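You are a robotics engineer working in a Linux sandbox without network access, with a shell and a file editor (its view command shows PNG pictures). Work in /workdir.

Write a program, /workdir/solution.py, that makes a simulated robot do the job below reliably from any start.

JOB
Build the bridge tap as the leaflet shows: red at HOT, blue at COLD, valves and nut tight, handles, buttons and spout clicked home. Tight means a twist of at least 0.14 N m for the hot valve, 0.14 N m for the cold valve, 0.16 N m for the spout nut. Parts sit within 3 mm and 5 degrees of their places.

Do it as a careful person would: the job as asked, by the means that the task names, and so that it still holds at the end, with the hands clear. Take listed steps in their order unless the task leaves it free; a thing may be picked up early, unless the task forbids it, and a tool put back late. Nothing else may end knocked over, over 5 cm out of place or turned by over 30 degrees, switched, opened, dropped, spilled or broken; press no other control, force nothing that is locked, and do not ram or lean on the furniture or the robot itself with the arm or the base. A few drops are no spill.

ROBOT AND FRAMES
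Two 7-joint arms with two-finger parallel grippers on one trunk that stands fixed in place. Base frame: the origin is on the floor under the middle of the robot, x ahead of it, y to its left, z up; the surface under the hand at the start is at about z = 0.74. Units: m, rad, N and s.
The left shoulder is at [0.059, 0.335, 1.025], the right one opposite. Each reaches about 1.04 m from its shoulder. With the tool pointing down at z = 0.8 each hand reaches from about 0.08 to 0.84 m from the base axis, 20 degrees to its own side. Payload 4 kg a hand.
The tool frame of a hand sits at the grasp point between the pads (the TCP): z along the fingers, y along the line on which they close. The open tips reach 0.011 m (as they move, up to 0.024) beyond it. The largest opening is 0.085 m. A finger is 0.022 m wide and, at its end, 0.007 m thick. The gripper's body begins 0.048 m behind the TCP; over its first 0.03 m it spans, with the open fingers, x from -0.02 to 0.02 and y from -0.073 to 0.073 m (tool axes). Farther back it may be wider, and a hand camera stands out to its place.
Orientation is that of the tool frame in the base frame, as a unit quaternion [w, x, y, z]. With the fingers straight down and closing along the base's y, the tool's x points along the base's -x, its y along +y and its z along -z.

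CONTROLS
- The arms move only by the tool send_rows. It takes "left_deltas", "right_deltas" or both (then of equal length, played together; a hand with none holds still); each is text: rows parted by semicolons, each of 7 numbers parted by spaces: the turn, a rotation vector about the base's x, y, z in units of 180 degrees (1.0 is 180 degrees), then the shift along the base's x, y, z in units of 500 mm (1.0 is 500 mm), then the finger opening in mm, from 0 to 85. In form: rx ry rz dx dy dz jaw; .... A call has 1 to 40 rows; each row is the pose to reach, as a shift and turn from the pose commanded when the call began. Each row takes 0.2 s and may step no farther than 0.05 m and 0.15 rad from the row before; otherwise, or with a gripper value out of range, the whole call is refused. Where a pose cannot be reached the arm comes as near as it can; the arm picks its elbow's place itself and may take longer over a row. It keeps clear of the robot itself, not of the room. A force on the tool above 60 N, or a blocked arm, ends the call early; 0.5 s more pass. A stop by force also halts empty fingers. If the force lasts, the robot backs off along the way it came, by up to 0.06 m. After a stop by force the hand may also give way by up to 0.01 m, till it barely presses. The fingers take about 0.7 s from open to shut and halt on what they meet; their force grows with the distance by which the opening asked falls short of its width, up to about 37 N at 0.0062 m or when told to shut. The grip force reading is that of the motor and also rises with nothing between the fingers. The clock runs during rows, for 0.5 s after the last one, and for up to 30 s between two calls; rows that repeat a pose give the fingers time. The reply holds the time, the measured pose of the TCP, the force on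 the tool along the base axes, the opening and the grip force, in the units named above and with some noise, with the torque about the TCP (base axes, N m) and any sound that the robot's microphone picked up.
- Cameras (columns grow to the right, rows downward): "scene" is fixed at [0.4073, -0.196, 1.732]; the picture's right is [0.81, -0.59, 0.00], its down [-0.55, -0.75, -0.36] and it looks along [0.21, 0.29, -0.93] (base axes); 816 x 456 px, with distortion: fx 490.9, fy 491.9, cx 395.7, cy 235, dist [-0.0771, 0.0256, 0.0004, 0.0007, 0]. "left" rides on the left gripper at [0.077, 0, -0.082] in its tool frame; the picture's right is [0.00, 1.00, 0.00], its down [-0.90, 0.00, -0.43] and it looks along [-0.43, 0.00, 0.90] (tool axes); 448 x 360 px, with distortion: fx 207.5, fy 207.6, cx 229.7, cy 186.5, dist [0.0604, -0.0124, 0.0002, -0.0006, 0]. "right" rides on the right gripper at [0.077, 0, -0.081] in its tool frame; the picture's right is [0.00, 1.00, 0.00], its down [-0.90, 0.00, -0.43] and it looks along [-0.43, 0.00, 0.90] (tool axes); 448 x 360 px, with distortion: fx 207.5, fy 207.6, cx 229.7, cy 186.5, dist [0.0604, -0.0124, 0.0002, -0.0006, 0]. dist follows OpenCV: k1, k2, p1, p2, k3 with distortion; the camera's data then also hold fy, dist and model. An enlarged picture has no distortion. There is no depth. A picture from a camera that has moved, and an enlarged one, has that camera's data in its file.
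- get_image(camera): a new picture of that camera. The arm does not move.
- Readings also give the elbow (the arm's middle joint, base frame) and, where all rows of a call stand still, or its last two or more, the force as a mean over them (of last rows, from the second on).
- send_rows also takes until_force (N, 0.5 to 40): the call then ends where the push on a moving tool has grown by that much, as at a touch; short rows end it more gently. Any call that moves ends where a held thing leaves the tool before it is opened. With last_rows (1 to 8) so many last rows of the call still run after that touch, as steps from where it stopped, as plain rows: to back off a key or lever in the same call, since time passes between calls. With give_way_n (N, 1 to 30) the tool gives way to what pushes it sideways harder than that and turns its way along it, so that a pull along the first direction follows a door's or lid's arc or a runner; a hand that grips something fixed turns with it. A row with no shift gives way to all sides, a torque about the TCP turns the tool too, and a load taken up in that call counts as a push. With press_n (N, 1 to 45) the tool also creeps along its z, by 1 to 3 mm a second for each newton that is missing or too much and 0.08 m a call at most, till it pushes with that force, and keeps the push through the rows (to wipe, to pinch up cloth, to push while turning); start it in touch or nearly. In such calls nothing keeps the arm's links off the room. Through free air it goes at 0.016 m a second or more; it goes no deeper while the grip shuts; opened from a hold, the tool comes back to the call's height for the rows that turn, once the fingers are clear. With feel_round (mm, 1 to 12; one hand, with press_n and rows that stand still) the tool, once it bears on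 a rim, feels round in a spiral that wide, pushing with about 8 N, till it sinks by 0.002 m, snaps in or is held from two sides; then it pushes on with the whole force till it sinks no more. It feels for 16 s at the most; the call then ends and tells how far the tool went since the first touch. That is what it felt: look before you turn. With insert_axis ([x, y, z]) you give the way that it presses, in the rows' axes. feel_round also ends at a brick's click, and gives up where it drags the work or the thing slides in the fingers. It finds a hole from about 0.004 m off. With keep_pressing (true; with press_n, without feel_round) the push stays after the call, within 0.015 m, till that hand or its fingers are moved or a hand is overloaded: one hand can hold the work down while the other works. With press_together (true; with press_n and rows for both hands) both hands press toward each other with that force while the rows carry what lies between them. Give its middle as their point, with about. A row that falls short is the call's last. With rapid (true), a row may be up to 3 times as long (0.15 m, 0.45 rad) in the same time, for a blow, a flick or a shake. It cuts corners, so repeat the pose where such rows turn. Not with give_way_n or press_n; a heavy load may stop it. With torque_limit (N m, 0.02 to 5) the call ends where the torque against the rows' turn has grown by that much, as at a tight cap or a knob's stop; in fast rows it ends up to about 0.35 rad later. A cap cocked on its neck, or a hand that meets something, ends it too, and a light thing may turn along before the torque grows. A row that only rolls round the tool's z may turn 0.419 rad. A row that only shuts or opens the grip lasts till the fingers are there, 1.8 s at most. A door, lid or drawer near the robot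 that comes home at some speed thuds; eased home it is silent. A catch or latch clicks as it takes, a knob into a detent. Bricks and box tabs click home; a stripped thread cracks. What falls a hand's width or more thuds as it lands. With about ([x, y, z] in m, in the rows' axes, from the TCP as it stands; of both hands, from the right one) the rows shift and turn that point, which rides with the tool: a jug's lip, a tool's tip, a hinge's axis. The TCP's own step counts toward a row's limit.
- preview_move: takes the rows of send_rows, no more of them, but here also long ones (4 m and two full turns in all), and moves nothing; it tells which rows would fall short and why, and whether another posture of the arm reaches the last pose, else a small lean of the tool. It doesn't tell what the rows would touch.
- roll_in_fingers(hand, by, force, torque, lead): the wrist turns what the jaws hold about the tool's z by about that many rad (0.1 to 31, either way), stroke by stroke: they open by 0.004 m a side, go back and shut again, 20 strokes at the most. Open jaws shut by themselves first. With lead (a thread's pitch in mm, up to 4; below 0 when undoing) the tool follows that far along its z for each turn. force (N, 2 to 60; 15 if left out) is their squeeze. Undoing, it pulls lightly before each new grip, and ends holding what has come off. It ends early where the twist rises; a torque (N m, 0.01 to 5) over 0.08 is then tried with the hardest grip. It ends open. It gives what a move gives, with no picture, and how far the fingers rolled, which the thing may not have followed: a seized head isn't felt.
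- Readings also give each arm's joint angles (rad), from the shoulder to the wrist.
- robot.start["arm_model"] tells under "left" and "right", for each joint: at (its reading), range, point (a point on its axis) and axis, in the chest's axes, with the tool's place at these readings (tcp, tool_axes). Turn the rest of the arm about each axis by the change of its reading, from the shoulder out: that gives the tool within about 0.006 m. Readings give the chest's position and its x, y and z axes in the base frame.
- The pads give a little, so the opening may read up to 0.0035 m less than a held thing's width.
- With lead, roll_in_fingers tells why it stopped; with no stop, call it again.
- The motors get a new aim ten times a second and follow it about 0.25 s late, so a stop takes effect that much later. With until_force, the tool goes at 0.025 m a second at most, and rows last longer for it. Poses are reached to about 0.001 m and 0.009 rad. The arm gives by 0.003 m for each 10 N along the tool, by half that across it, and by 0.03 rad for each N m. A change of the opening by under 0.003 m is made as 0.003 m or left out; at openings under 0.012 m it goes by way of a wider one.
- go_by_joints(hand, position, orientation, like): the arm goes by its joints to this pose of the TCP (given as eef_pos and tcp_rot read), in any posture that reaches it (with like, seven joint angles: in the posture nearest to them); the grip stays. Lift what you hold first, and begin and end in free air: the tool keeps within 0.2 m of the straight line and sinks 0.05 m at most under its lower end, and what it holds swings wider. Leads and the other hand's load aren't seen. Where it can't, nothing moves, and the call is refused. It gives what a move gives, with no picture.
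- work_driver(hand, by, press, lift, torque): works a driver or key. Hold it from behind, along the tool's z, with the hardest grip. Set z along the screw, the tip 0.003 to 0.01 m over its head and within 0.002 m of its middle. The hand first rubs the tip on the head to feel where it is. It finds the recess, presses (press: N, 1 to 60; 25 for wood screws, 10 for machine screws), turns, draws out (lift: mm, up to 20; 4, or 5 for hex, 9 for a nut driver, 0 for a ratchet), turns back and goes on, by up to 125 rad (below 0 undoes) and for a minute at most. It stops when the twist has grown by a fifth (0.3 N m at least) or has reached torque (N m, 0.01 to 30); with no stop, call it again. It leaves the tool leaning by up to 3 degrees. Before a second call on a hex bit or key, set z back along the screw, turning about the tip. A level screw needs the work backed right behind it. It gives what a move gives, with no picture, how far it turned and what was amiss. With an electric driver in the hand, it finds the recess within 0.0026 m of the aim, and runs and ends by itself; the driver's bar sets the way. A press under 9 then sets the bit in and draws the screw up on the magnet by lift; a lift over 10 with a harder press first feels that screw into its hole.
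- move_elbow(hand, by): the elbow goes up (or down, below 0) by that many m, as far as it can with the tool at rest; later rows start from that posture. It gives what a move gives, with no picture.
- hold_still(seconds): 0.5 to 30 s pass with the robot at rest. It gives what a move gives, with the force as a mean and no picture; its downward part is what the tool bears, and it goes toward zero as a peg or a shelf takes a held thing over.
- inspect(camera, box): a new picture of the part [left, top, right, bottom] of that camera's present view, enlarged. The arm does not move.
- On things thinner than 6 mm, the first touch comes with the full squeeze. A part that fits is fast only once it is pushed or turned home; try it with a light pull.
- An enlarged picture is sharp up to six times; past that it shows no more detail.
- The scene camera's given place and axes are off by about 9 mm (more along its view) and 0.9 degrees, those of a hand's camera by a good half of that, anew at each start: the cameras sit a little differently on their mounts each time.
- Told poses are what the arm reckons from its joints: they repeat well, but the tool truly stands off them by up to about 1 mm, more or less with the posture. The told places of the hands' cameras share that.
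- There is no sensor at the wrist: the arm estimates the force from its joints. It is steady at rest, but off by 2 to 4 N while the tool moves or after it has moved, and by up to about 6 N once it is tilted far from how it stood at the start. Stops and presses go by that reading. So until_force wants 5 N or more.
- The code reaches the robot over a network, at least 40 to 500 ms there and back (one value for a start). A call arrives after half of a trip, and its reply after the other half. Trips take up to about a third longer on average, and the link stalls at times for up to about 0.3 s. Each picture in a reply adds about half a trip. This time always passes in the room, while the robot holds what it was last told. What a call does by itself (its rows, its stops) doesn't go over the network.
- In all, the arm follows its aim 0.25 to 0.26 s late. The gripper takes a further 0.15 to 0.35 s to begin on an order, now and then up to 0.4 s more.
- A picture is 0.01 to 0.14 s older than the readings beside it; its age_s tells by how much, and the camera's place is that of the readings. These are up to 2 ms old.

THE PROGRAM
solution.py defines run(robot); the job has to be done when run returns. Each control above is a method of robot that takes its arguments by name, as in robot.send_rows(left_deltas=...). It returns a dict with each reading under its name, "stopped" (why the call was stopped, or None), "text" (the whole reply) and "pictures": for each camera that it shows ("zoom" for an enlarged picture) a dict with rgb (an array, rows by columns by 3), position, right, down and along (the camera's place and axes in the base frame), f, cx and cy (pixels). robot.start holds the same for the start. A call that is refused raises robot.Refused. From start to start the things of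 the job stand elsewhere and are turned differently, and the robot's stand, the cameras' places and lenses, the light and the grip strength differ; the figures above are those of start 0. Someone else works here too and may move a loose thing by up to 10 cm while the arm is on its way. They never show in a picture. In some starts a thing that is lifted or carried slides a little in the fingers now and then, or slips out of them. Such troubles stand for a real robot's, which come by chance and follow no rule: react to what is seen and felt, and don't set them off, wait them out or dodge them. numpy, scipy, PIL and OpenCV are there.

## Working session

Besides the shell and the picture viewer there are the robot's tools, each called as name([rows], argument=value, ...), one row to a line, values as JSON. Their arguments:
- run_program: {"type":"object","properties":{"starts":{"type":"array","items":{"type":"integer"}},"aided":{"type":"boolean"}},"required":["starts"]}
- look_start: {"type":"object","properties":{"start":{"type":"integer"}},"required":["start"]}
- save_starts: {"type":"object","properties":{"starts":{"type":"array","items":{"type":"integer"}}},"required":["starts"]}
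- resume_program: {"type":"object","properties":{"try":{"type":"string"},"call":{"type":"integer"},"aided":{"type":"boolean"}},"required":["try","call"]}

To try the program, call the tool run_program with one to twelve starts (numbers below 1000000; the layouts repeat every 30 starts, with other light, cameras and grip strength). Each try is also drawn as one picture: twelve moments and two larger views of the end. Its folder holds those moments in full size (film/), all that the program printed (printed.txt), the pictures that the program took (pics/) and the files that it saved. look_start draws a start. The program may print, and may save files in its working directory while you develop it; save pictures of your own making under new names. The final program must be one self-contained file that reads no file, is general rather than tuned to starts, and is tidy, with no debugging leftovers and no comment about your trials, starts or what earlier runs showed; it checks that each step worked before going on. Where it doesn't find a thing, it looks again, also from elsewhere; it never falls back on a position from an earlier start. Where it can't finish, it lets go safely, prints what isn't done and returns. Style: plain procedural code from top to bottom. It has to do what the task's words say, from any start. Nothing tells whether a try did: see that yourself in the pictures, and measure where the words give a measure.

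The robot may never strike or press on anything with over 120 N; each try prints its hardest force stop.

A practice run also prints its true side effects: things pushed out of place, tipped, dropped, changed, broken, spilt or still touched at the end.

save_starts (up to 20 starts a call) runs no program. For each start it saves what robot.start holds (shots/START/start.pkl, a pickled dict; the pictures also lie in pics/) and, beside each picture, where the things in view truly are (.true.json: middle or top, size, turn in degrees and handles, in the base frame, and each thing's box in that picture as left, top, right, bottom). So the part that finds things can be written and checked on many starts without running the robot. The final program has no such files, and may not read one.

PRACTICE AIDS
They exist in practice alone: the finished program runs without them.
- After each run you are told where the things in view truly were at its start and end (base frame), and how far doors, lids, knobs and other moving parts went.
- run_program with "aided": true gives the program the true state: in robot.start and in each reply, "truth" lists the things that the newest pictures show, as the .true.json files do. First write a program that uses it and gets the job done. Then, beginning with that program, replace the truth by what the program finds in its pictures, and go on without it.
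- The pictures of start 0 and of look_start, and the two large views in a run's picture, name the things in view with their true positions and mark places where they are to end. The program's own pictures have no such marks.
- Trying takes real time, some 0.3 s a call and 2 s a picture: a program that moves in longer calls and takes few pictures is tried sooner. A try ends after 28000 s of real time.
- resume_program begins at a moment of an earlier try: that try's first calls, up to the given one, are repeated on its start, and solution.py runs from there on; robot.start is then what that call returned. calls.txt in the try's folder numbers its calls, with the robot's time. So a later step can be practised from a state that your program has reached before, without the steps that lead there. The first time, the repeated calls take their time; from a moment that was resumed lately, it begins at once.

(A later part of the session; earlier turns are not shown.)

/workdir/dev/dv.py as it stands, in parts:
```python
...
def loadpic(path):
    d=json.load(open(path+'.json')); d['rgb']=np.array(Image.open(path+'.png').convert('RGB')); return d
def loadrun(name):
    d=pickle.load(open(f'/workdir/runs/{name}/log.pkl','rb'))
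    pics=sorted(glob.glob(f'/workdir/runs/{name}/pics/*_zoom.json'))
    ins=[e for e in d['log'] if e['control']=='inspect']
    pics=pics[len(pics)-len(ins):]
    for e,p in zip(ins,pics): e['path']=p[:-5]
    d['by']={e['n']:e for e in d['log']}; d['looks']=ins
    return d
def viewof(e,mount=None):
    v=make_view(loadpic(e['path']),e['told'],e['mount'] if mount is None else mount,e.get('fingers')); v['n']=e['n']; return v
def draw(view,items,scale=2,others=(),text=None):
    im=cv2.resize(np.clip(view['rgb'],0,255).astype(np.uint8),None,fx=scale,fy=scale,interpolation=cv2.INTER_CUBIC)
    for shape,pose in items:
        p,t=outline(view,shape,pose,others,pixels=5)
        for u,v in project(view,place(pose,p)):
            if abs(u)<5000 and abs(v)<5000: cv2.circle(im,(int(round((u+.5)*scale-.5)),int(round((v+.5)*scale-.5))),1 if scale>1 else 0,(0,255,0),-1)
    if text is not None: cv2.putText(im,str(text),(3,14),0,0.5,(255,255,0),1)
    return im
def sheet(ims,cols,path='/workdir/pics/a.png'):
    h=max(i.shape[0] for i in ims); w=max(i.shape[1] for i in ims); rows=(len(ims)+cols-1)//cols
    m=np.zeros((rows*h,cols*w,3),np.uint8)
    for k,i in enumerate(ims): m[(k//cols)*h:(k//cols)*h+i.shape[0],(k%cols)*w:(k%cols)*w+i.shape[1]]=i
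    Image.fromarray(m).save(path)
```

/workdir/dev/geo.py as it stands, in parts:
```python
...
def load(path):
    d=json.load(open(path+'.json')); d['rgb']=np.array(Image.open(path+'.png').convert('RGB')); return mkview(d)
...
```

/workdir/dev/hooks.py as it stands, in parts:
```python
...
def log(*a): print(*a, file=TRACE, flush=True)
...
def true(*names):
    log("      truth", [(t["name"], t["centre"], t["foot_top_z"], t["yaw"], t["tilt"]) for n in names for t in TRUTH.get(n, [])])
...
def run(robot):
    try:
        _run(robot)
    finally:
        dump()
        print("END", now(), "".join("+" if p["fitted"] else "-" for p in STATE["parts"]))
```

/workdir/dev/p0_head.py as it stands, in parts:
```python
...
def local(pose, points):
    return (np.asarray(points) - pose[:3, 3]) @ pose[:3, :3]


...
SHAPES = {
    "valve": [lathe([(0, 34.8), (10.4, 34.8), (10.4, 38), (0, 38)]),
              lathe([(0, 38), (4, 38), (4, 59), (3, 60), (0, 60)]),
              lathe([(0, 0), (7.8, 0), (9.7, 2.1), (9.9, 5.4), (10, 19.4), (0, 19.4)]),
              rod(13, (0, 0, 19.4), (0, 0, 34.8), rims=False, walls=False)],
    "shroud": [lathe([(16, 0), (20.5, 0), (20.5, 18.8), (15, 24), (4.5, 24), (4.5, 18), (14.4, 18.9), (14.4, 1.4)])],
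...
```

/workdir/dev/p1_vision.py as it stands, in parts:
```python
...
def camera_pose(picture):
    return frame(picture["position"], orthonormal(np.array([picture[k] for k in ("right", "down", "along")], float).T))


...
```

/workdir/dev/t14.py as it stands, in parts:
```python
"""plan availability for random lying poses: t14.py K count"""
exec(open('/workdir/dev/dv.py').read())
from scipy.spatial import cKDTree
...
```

View /workdir/runs/023_start102/pics/000_scene.png

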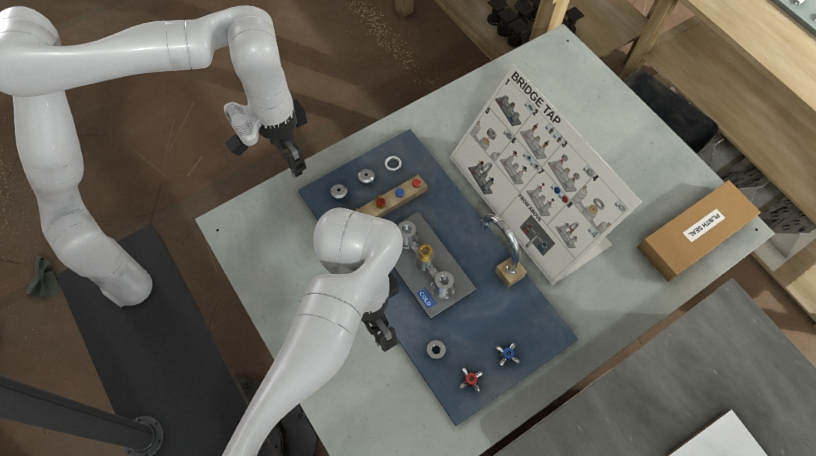

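```bash
cd /workdir; ls shots | wc -l; cat > /tmp/t.py <<'EOF'
exec(open('/workdir/dev/dv.py').read())
ims=[]
for s in range(30):
    f=glob.glob('/workdir/shots/%d/pics/*scene.png'%s)
    if not f: continue
    im=np.array(Image.open(f[0]).convert('RGB')); im=cv2.resize(im,(272,152),interpolation=cv2.INTER_AREA); cv2.putText(im,str(s),(3,14),0,0.5,(255,255,0),1); ims.append(im)
sheet(ims,6)
EOF
python3 /tmp/t.py; python3 - <<'EOF'
import json,glob
names={}
for f in glob.glob('/workdir/shots/*/pics/*.true.json'):
    d=json.load(open(f)); d=d if isinstance(d,list) else d.get('things',d)
    for t in d: names[t['name']]=names.get(t['name'],0)+1
print(names)
EOF
```

```text
30
{'valve shroud': 180, 'bearing ring': 90, 'hot valve': 90, 'hot handle': 90, 'hot button': 90, 'cold valve': 90, 'cold handle': 90, 'cold button': 90, 'spout nut': 90, 'swivel spout': 90, 'tap body': 90, 'tap board': 69}
```

View /workdir/pics/a.png

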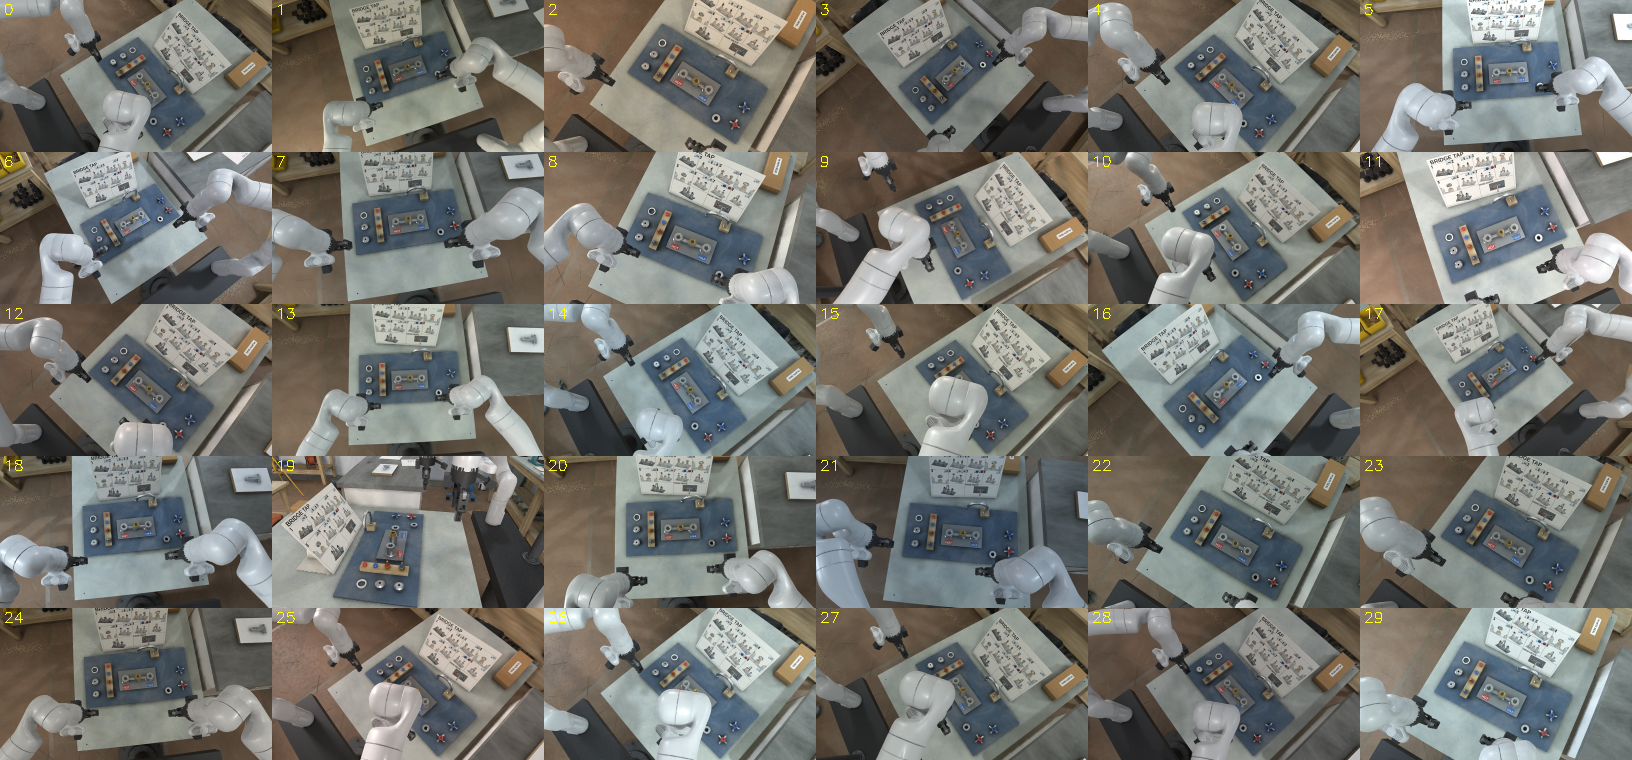

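```bash
cd /workdir; cat > /tmp/t.py <<'EOF'
exec(open('/workdir/dev/dv.py').read())
ims=[]
def proj(d,P):
    C=camera_pose(d); q=local(C,P); x=q[:,:2]/q[:,2:]; r2=(x**2).sum(1,keepdims=True); k=d['dist']
    return x*(1+k[0]*r2+k[1]*r2**2)*d['f']+[d['cx'],d['cy']]
def line(im,d,a,b,c):
    uv=proj(d,np.linspace(a,b,20)); cv2.polylines(im,[uv.round().astype(np.int32)],False,c,1)
for s in (19,20):
    d=loadpic(glob.glob('/workdir/shots/%d/pics/*scene.png'%s)[0][:-4]); im=d['rgb'].copy()
    for z,c in ((0.9,(255,0,0)),):
        line(im,d,(0.55,-0.44,z),(1.2,-0.44,z),c); line(im,d,(0.55,-0.44,z),(0.55,-1,z),c)
    for y in (-0.15,0.2):
        line(im,d,(0.86,y,0.74),(0.96,y,0.94),(0,255,0))
    line(im,d,(0.86,-0.4,0.74),(0.86,0.4,0.74),(0,255,0)); line(im,d,(0.96,-0.15,0.94),(0.96,0.2,0.94),(0,255,0))
    for y in (-0.39,0.39): line(im,d,(0.36,y,0.74),(1.2,y,0.74),(0,0,255))
    line(im,d,(0.36,-0.39,0.74),(0.36,0.39,0.74),(0,0,255))
    ims.append(im)
sheet(ims,2)
EOF
python3 /tmp/t.py
```

```text
(no output)
```

View /workdir/pics/a.png

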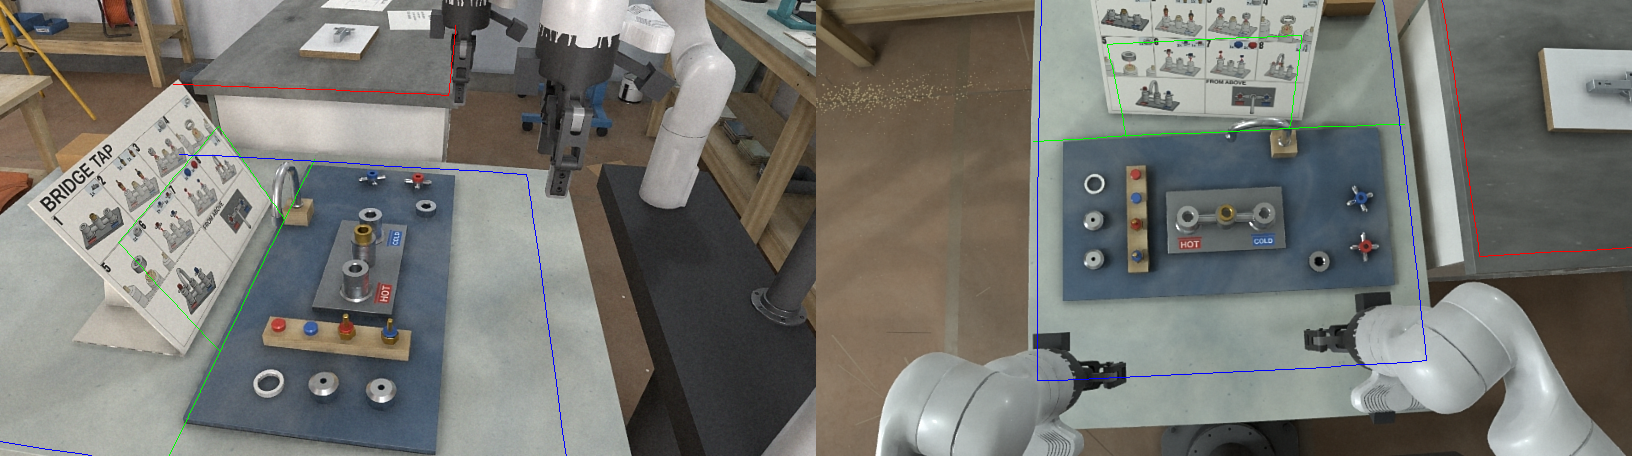

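```bash
cd /workdir; cat > /tmp/t.py <<'EOF'
exec(open('/workdir/dev/dv.py').read())
def show(run,ns):
  d=loadrun(run)
  for n in ns:
    e=d['by'][n]
    if e['control']=='inspect': continue
    h='left' if 'left_deltas' in e['arguments'] or e['arguments'].get('hand')=='left' else 'right'; r=e['reply']
    R=Rotation.from_quat(np.roll(r[h+'_tcp_rot'],-1)).as_matrix()
    rows=e['arguments'].get(h+'_deltas','').split(';'); last=np.array(rows[-1].split(),float) if rows[0] else np.zeros(7)
    aim=e['aims'][h]
    print(run[-3:],n,[t for t in e['tag'] if t not in('send','go','nudge','act')][-1],h[0],len(rows),'want',(aim[:3,3]+last[3:6]*.5).round(3),'got',np.round(r[h+'_eef_pos'],3),'z',R[:,2].round(1),'x',R[:,0].round(1),'w',r[h+'_grip_width'],'q',np.round(r[h+'_joint angles'],1))
show('023_start100',range(324,331)); show('023_start100',range(728,731)); show('023_start101',[795,796,797,816]);show('023_start101',[908]); show('023_start102',[1052,1053,1072,1091]); show('023_start105',[933,934])
m=pickle.load(open('/workdir/shots/0/start.pkl','rb'))['arm_model']['right']; print(np.round(m['range'],2).tolist())
EOF
python3 /tmp/t.py
```

```text
100 324 travel r 21 want [0.658 0.226 0.812] got [0.658 0.226 0.812] z [ 0.2  0.7 -0.7] x [0.2 0.7 0.7] w 0.0552 q [ 0.3  1.3 -0.8  1.   0.3  0.4  0.7]
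100 326 go_exactly r 4 want [0.668 0.255 0.782] got [0.667 0.254 0.781] z [ 0.2  0.7 -0.7] x [0.2 0.7 0.7] w 0.0552 q [ 0.3  1.4 -0.8  0.9  0.3  0.5  0.7]
100 327 go_exactly r 2 want [0.668 0.255 0.782] got [0.668 0.255 0.781] z [ 0.2  0.7 -0.7] x [0.2 0.7 0.7] w 0.0552 q [ 0.3  1.4 -0.8  0.9  0.3  0.5  0.7]
100 328 close_on r 1 want [0.668 0.255 0.781] got [0.668 0.256 0.782] z [ 0.2  0.7 -0.7] x [0.2 0.7 0.7] w 0.0396 q [ 0.3  1.4 -0.8  0.9  0.3  0.5  0.7]
100 329 lift r 2 want [0.668 0.255 0.791] got [0.668 0.255 0.791] z [ 0.2  0.7 -0.7] x [0.2 0.7 0.7] w 0.0396 q [ 0.3  1.3 -0.8  0.9  0.3  0.5  0.7]
100 330 travel r 19 want [ 0.683 -0.105  0.905] got [0.671 0.162 0.924] z [ 0.   0.4 -0.9] x [0.1 0.9 0.4] w 0.0396 q [ 0.6  1.3 -0.6  0.   0.3  1.6  0.9]
100 728 go_exactly r 5 want [ 0.829 -0.036  0.76 ] got [ 0.828 -0.028  0.775] z [ 0.6  0.  -0.8] x [0.8 0.2 0.6] w 0.0339 q [ 0.5  1.2  0.2  0.9  0.2  0.5 -0.4]
100 729 go_exactly r 2 want [ 0.829 -0.036  0.76 ] got [ 0.828 -0.028  0.775] z [ 0.6  0.  -0.8] x [0.8 0.2 0.6] w 0.0339 q [ 0.5  1.2  0.2  0.9  0.2  0.5 -0.4]
100 730 go_exactly r 2 want [ 0.829 -0.036  0.76 ] got [ 0.828 -0.028  0.776] z [ 0.6  0.  -0.8] x [0.8 0.2 0.6] w 0.0324 q [ 0.5  1.2  0.2  0.9  0.2  0.5 -0.4]
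101 795 go_exactly l 2 want [0.806 0.042 0.767] got [0.805 0.038 0.776] z [ 0.6 -0.1 -0.8] x [ 0.8 -0.2  0.6] w 0.0328 q [ 0.5  1.1  0.1  1.1  0.1  0.3 -0.2]
101 796 go_exactly l 2 want [0.806 0.042 0.767] got [0.805 0.038 0.776] z [ 0.6 -0.1 -0.8] x [ 0.8 -0.2  0.6] w 0.0333 q [ 0.4  1.1  0.1  1.1  0.1  0.3 -0.2]
101 797 let_go l 1 want [0.805 0.038 0.776] got [0.805 0.038 0.776] z [ 0.6 -0.1 -0.8] x [ 0.8 -0.2  0.6] w 0.0333 q [ 0.4  1.1  0.1  1.1  0.1  0.3 -0.2]
101 816 let_go l 1 want [0.79  0.05  0.776] got [0.79  0.05  0.776] z [ 0.4 -0.2 -0.9] x [ 0.7 -0.5  0.4] w 0.0347 q [ 0.3  1.1 -0.1  0.9  0.1  0.7  0.2]
101 908 go_exactly r 5 want [ 0.703 -0.285  0.778] got [ 0.685 -0.294  0.808] z [ 0.5  0.6 -0.6] x [0.4 0.5 0.8] w 0.0328 q [-0.8  1.2 -0.9  1.7 -0.   0.1  1.4]
102 1052 close_on r 1 want [ 0.823 -0.054  0.778] got [ 0.823 -0.055  0.778] z [ 0.4  0.  -0.9] x [0.9 0.1 0.4] w 0.0196 q [ 0.4  1.2  0.   0.7  0.1  0.8 -0.4]
102 1053 let_go r 1 want [ 0.823 -0.054  0.778] got [ 0.822 -0.054  0.778] z [ 0.4  0.1 -0.9] x [0.9 0.1 0.4] w 0.032 q [ 0.4  1.2  0.   0.8  0.1  0.8 -0.4]
102 1072 let_go r 1 want [ 0.839 -0.044  0.776] got [ 0.839 -0.044  0.776] z [ 0.5 -0.2 -0.9] x [ 0.8 -0.1  0.5] w 0.036 q [ 0.5  1.3  0.2  0.5  0.2  0.9 -0.8]
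102 1091 let_go r 1 want [ 0.791 -0.065  0.775] got [ 0.791 -0.065  0.775] z [ 0.3  0.1 -1. ] x [0.8 0.6 0.3] w 0.0376 q [ 0.3  1.2 -0.1  0.7  0.1  0.9  0.2]
105 933 go_exactly l 8 want [0.78  0.121 0.781] got [0.755 0.141 0.883] z [-0.  -0.1 -1. ] x [ 0.9  0.4 -0. ] w 0.0332 q [ 0.2  1.3  0.2  0.  -0.3  1.8 -0.7]
105 934 let_go l 1 want [0.755 0.141 0.883] got [0.755 0.141 0.883] z [-0.  -0.1 -1. ] x [ 0.9  0.4 -0. ] w 0.0332 q [ 0.2  1.3  0.2  0.  -0.3  1.8 -0.7]
[[-3.05, 3.05], [-2.2, 2.2], [-3.05, 3.05], [0.03, 2.53], [-3.05, 3.05], [-2.04, 2.04], [-3.05, 3.05]]
```

```bash
cd /workdir; cat > dev/t15.py <<'EOF'
"""show locate rounds: run:call,call  (call = the best_pose call number)"""
exec(open('/workdir/dev/dv.py').read())
ims=[]
for a in sys.argv[1:]:
    s,ns=a.split(':'); d=loadrun(s)
    for n in map(int,ns.split(',')):
        es=[x for x in d['looks'] if x['n']<=n][-2:]
        for e in es:
            v=viewof(e); f=e['fits'][-1:]
            im=draw(v,[(SHAPES[k],p) for t,k,q,p in f if k in SHAPES],1,text='%s #%d %s'%(s[-3:],e['n'],f and '%.2f'%f[0][2]))
            ims.append(cv2.resize(im,None,fx=0.85,fy=0.85,interpolation=cv2.INTER_AREA))
sheet(ims,4)
EOF
for x in "102 9" "104 9" "103 10" "104 10"; do set -- $x; awk "/PART $2 /{p=1} p" runs/023_start$1/trace.txt | grep best_pose | head -2 | cut -c15-150; done
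```

```text
 #853 2103s button q 0.54 [673.5 149.2 766.8] tilt 178>47 yaw -128.3 | [0.674, 0.149, 0.759] 0.751 y67.0 t180
 #857 2122s button q 0.50 [673.5 149.5 766.8] tilt 179>0 yaw 180.0 | [0.674, 0.149, 0.759] 0.751 y67.0 t180
 #563 1149s button q 0.61 [679.2 142.8 768.8] tilt 146>89 yaw -76.8 | [0.68, 0.147, 0.763] 0.747 y131.0 t145
 #567 1168s button q 0.53 [678.8 142.3 768.4] tilt 145>89 yaw -76.7 | [0.68, 0.147, 0.763] 0.747 y131.0 t145
 #921 1737s spout  q 0.44 [ 840.3 -169.2  761.4] tilt 83>88 yaw 177.9 | [0.784, -0.084, 0.783] 0.74 y93.0 t110
 #925 1764s spout  q 0.44 [ 829.6 -172.7  783.9] tilt 93>83 yaw 172.9 | [0.784, -0.084, 0.783] 0.74 y93.0 t110
 #883 2116s spout  q 0.41 [625.1 -88.9 772.1] tilt 86>102 yaw 11.3 | [0.677, 0.023, 0.796] 0.702 y-101.0 t37
 #887 2144s spout  q 0.44 [608.7 119.3 756.3] tilt 88>-90 yaw 0.6 | [0.677, 0.023, 0.796] 0.702 y-101.0 t37
```

```bash
cd /workdir; python3 dev/t15.py 023_start102:857,626 023_start104:567 023_start103:925 023_start104:883,887
```

```text
(no output)
```

View /workdir/pics/a.png

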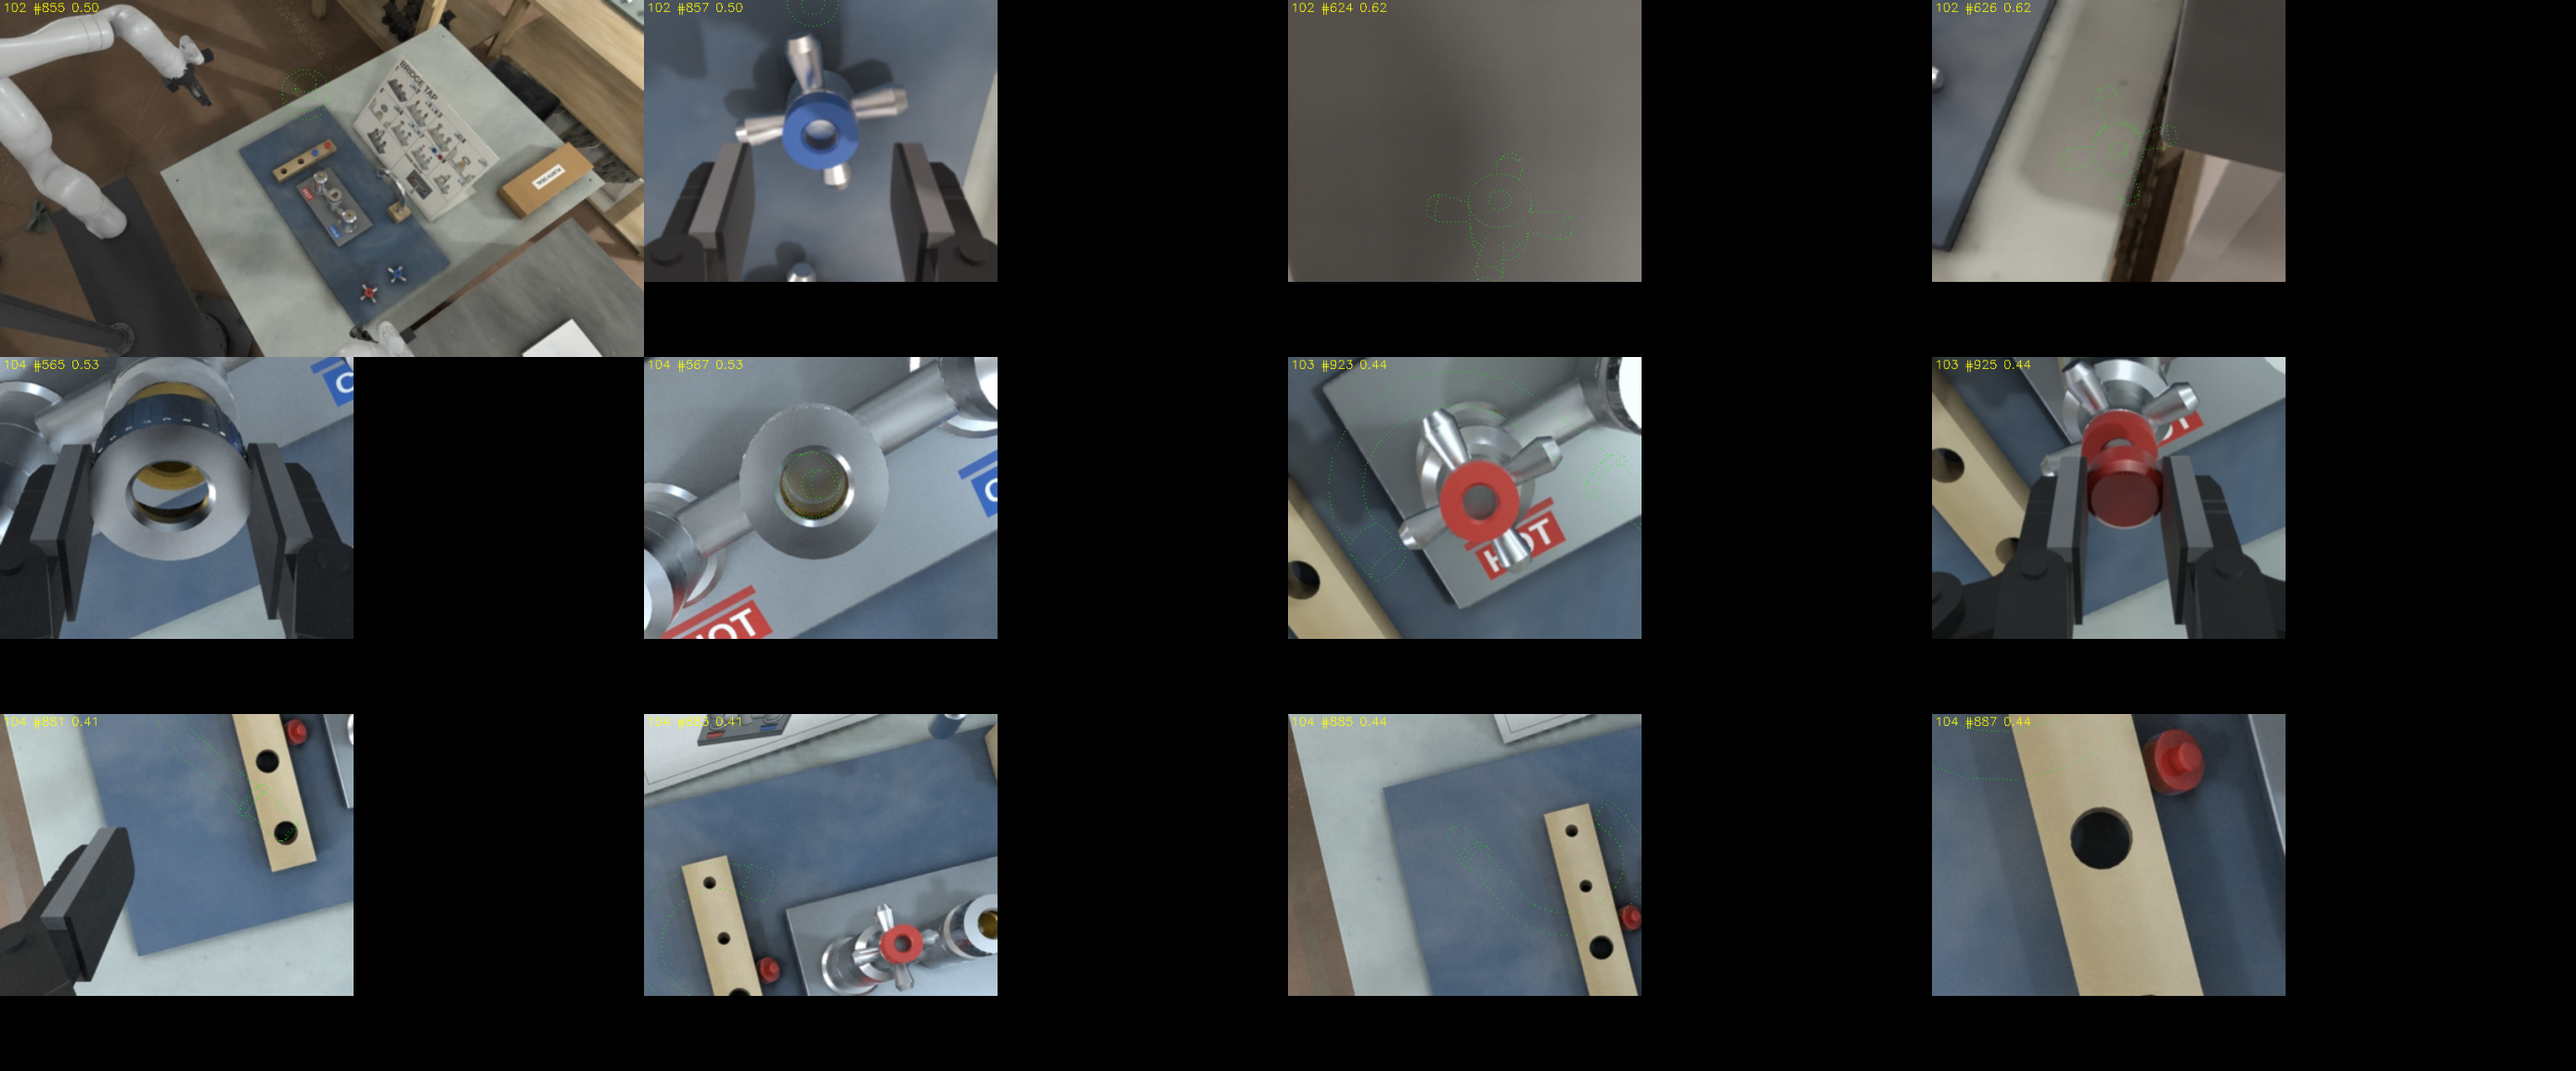

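```bash
cd /workdir; ls runs/023_start102/pics/*zoom.json | wc -l; ls runs/023_start102/pics | tail -4; ls runs/023_start102/pics | head -8;  python3 -c "
import pickle; d=pickle.load(open('/workdir/runs/023_start102/log.pkl','rb')); print(sum(e['control']=='inspect' for e in d['log']))"; ls runs/023_start102/pics/*zoom.json | sed 's/.*\///; s/_zoom.json//' | tr '\n' ' ' | tail -c 400; du -sh runs; df -h /workdir | tail -1
```

```text
453
997_zoom.json
997_zoom.png
999_zoom.json
999_zoom.png
000_left.json
000_left.png
000_right.json
000_right.png
000_scene.json
000_scene.png
007_zoom.json
007_zoom.png
453
767 769 771 773 776 778 781 783 786 787 788 789 790 793 794 795 796 797 800 801 802 803 805 806 807 808 812 813 814 815 817 818 819 820 821 823 824 825 826 828 829 830 831 834 835 836 837 841 843 856 858 860 862 864 867 872 873 875 884 892 900 904 906 917 919 921 923 925 929 931 935 937 939 941 943 945 947 949 953 955 957 959 961 963 965 967 970 972 974 976 978 980 982 984 988 990 993 995 997 999 5.5G	runs
/dev/vda        252G  7.1G   75G   9% /
```

```bash
cd /workdir; sed -i "s#pics=sorted(glob.glob(f'/workdir/runs/{name}/pics/\*_zoom.json'))#pics=sorted(glob.glob(f'/workdir/runs/{name}/pics/*_zoom.json'),key=lambda p:int(p.split('/')[-1].split('_')[0]))#" dev/dv.py; sed -i 's/fx=0.85,fy=0.85/fx=0.75,fy=0.75/' dev/t15.py;  python3 dev/t15.py 023_start102:857,626 023_start104:567 023_start103:925 023_start104:883,887
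```

```text
(no output)
```

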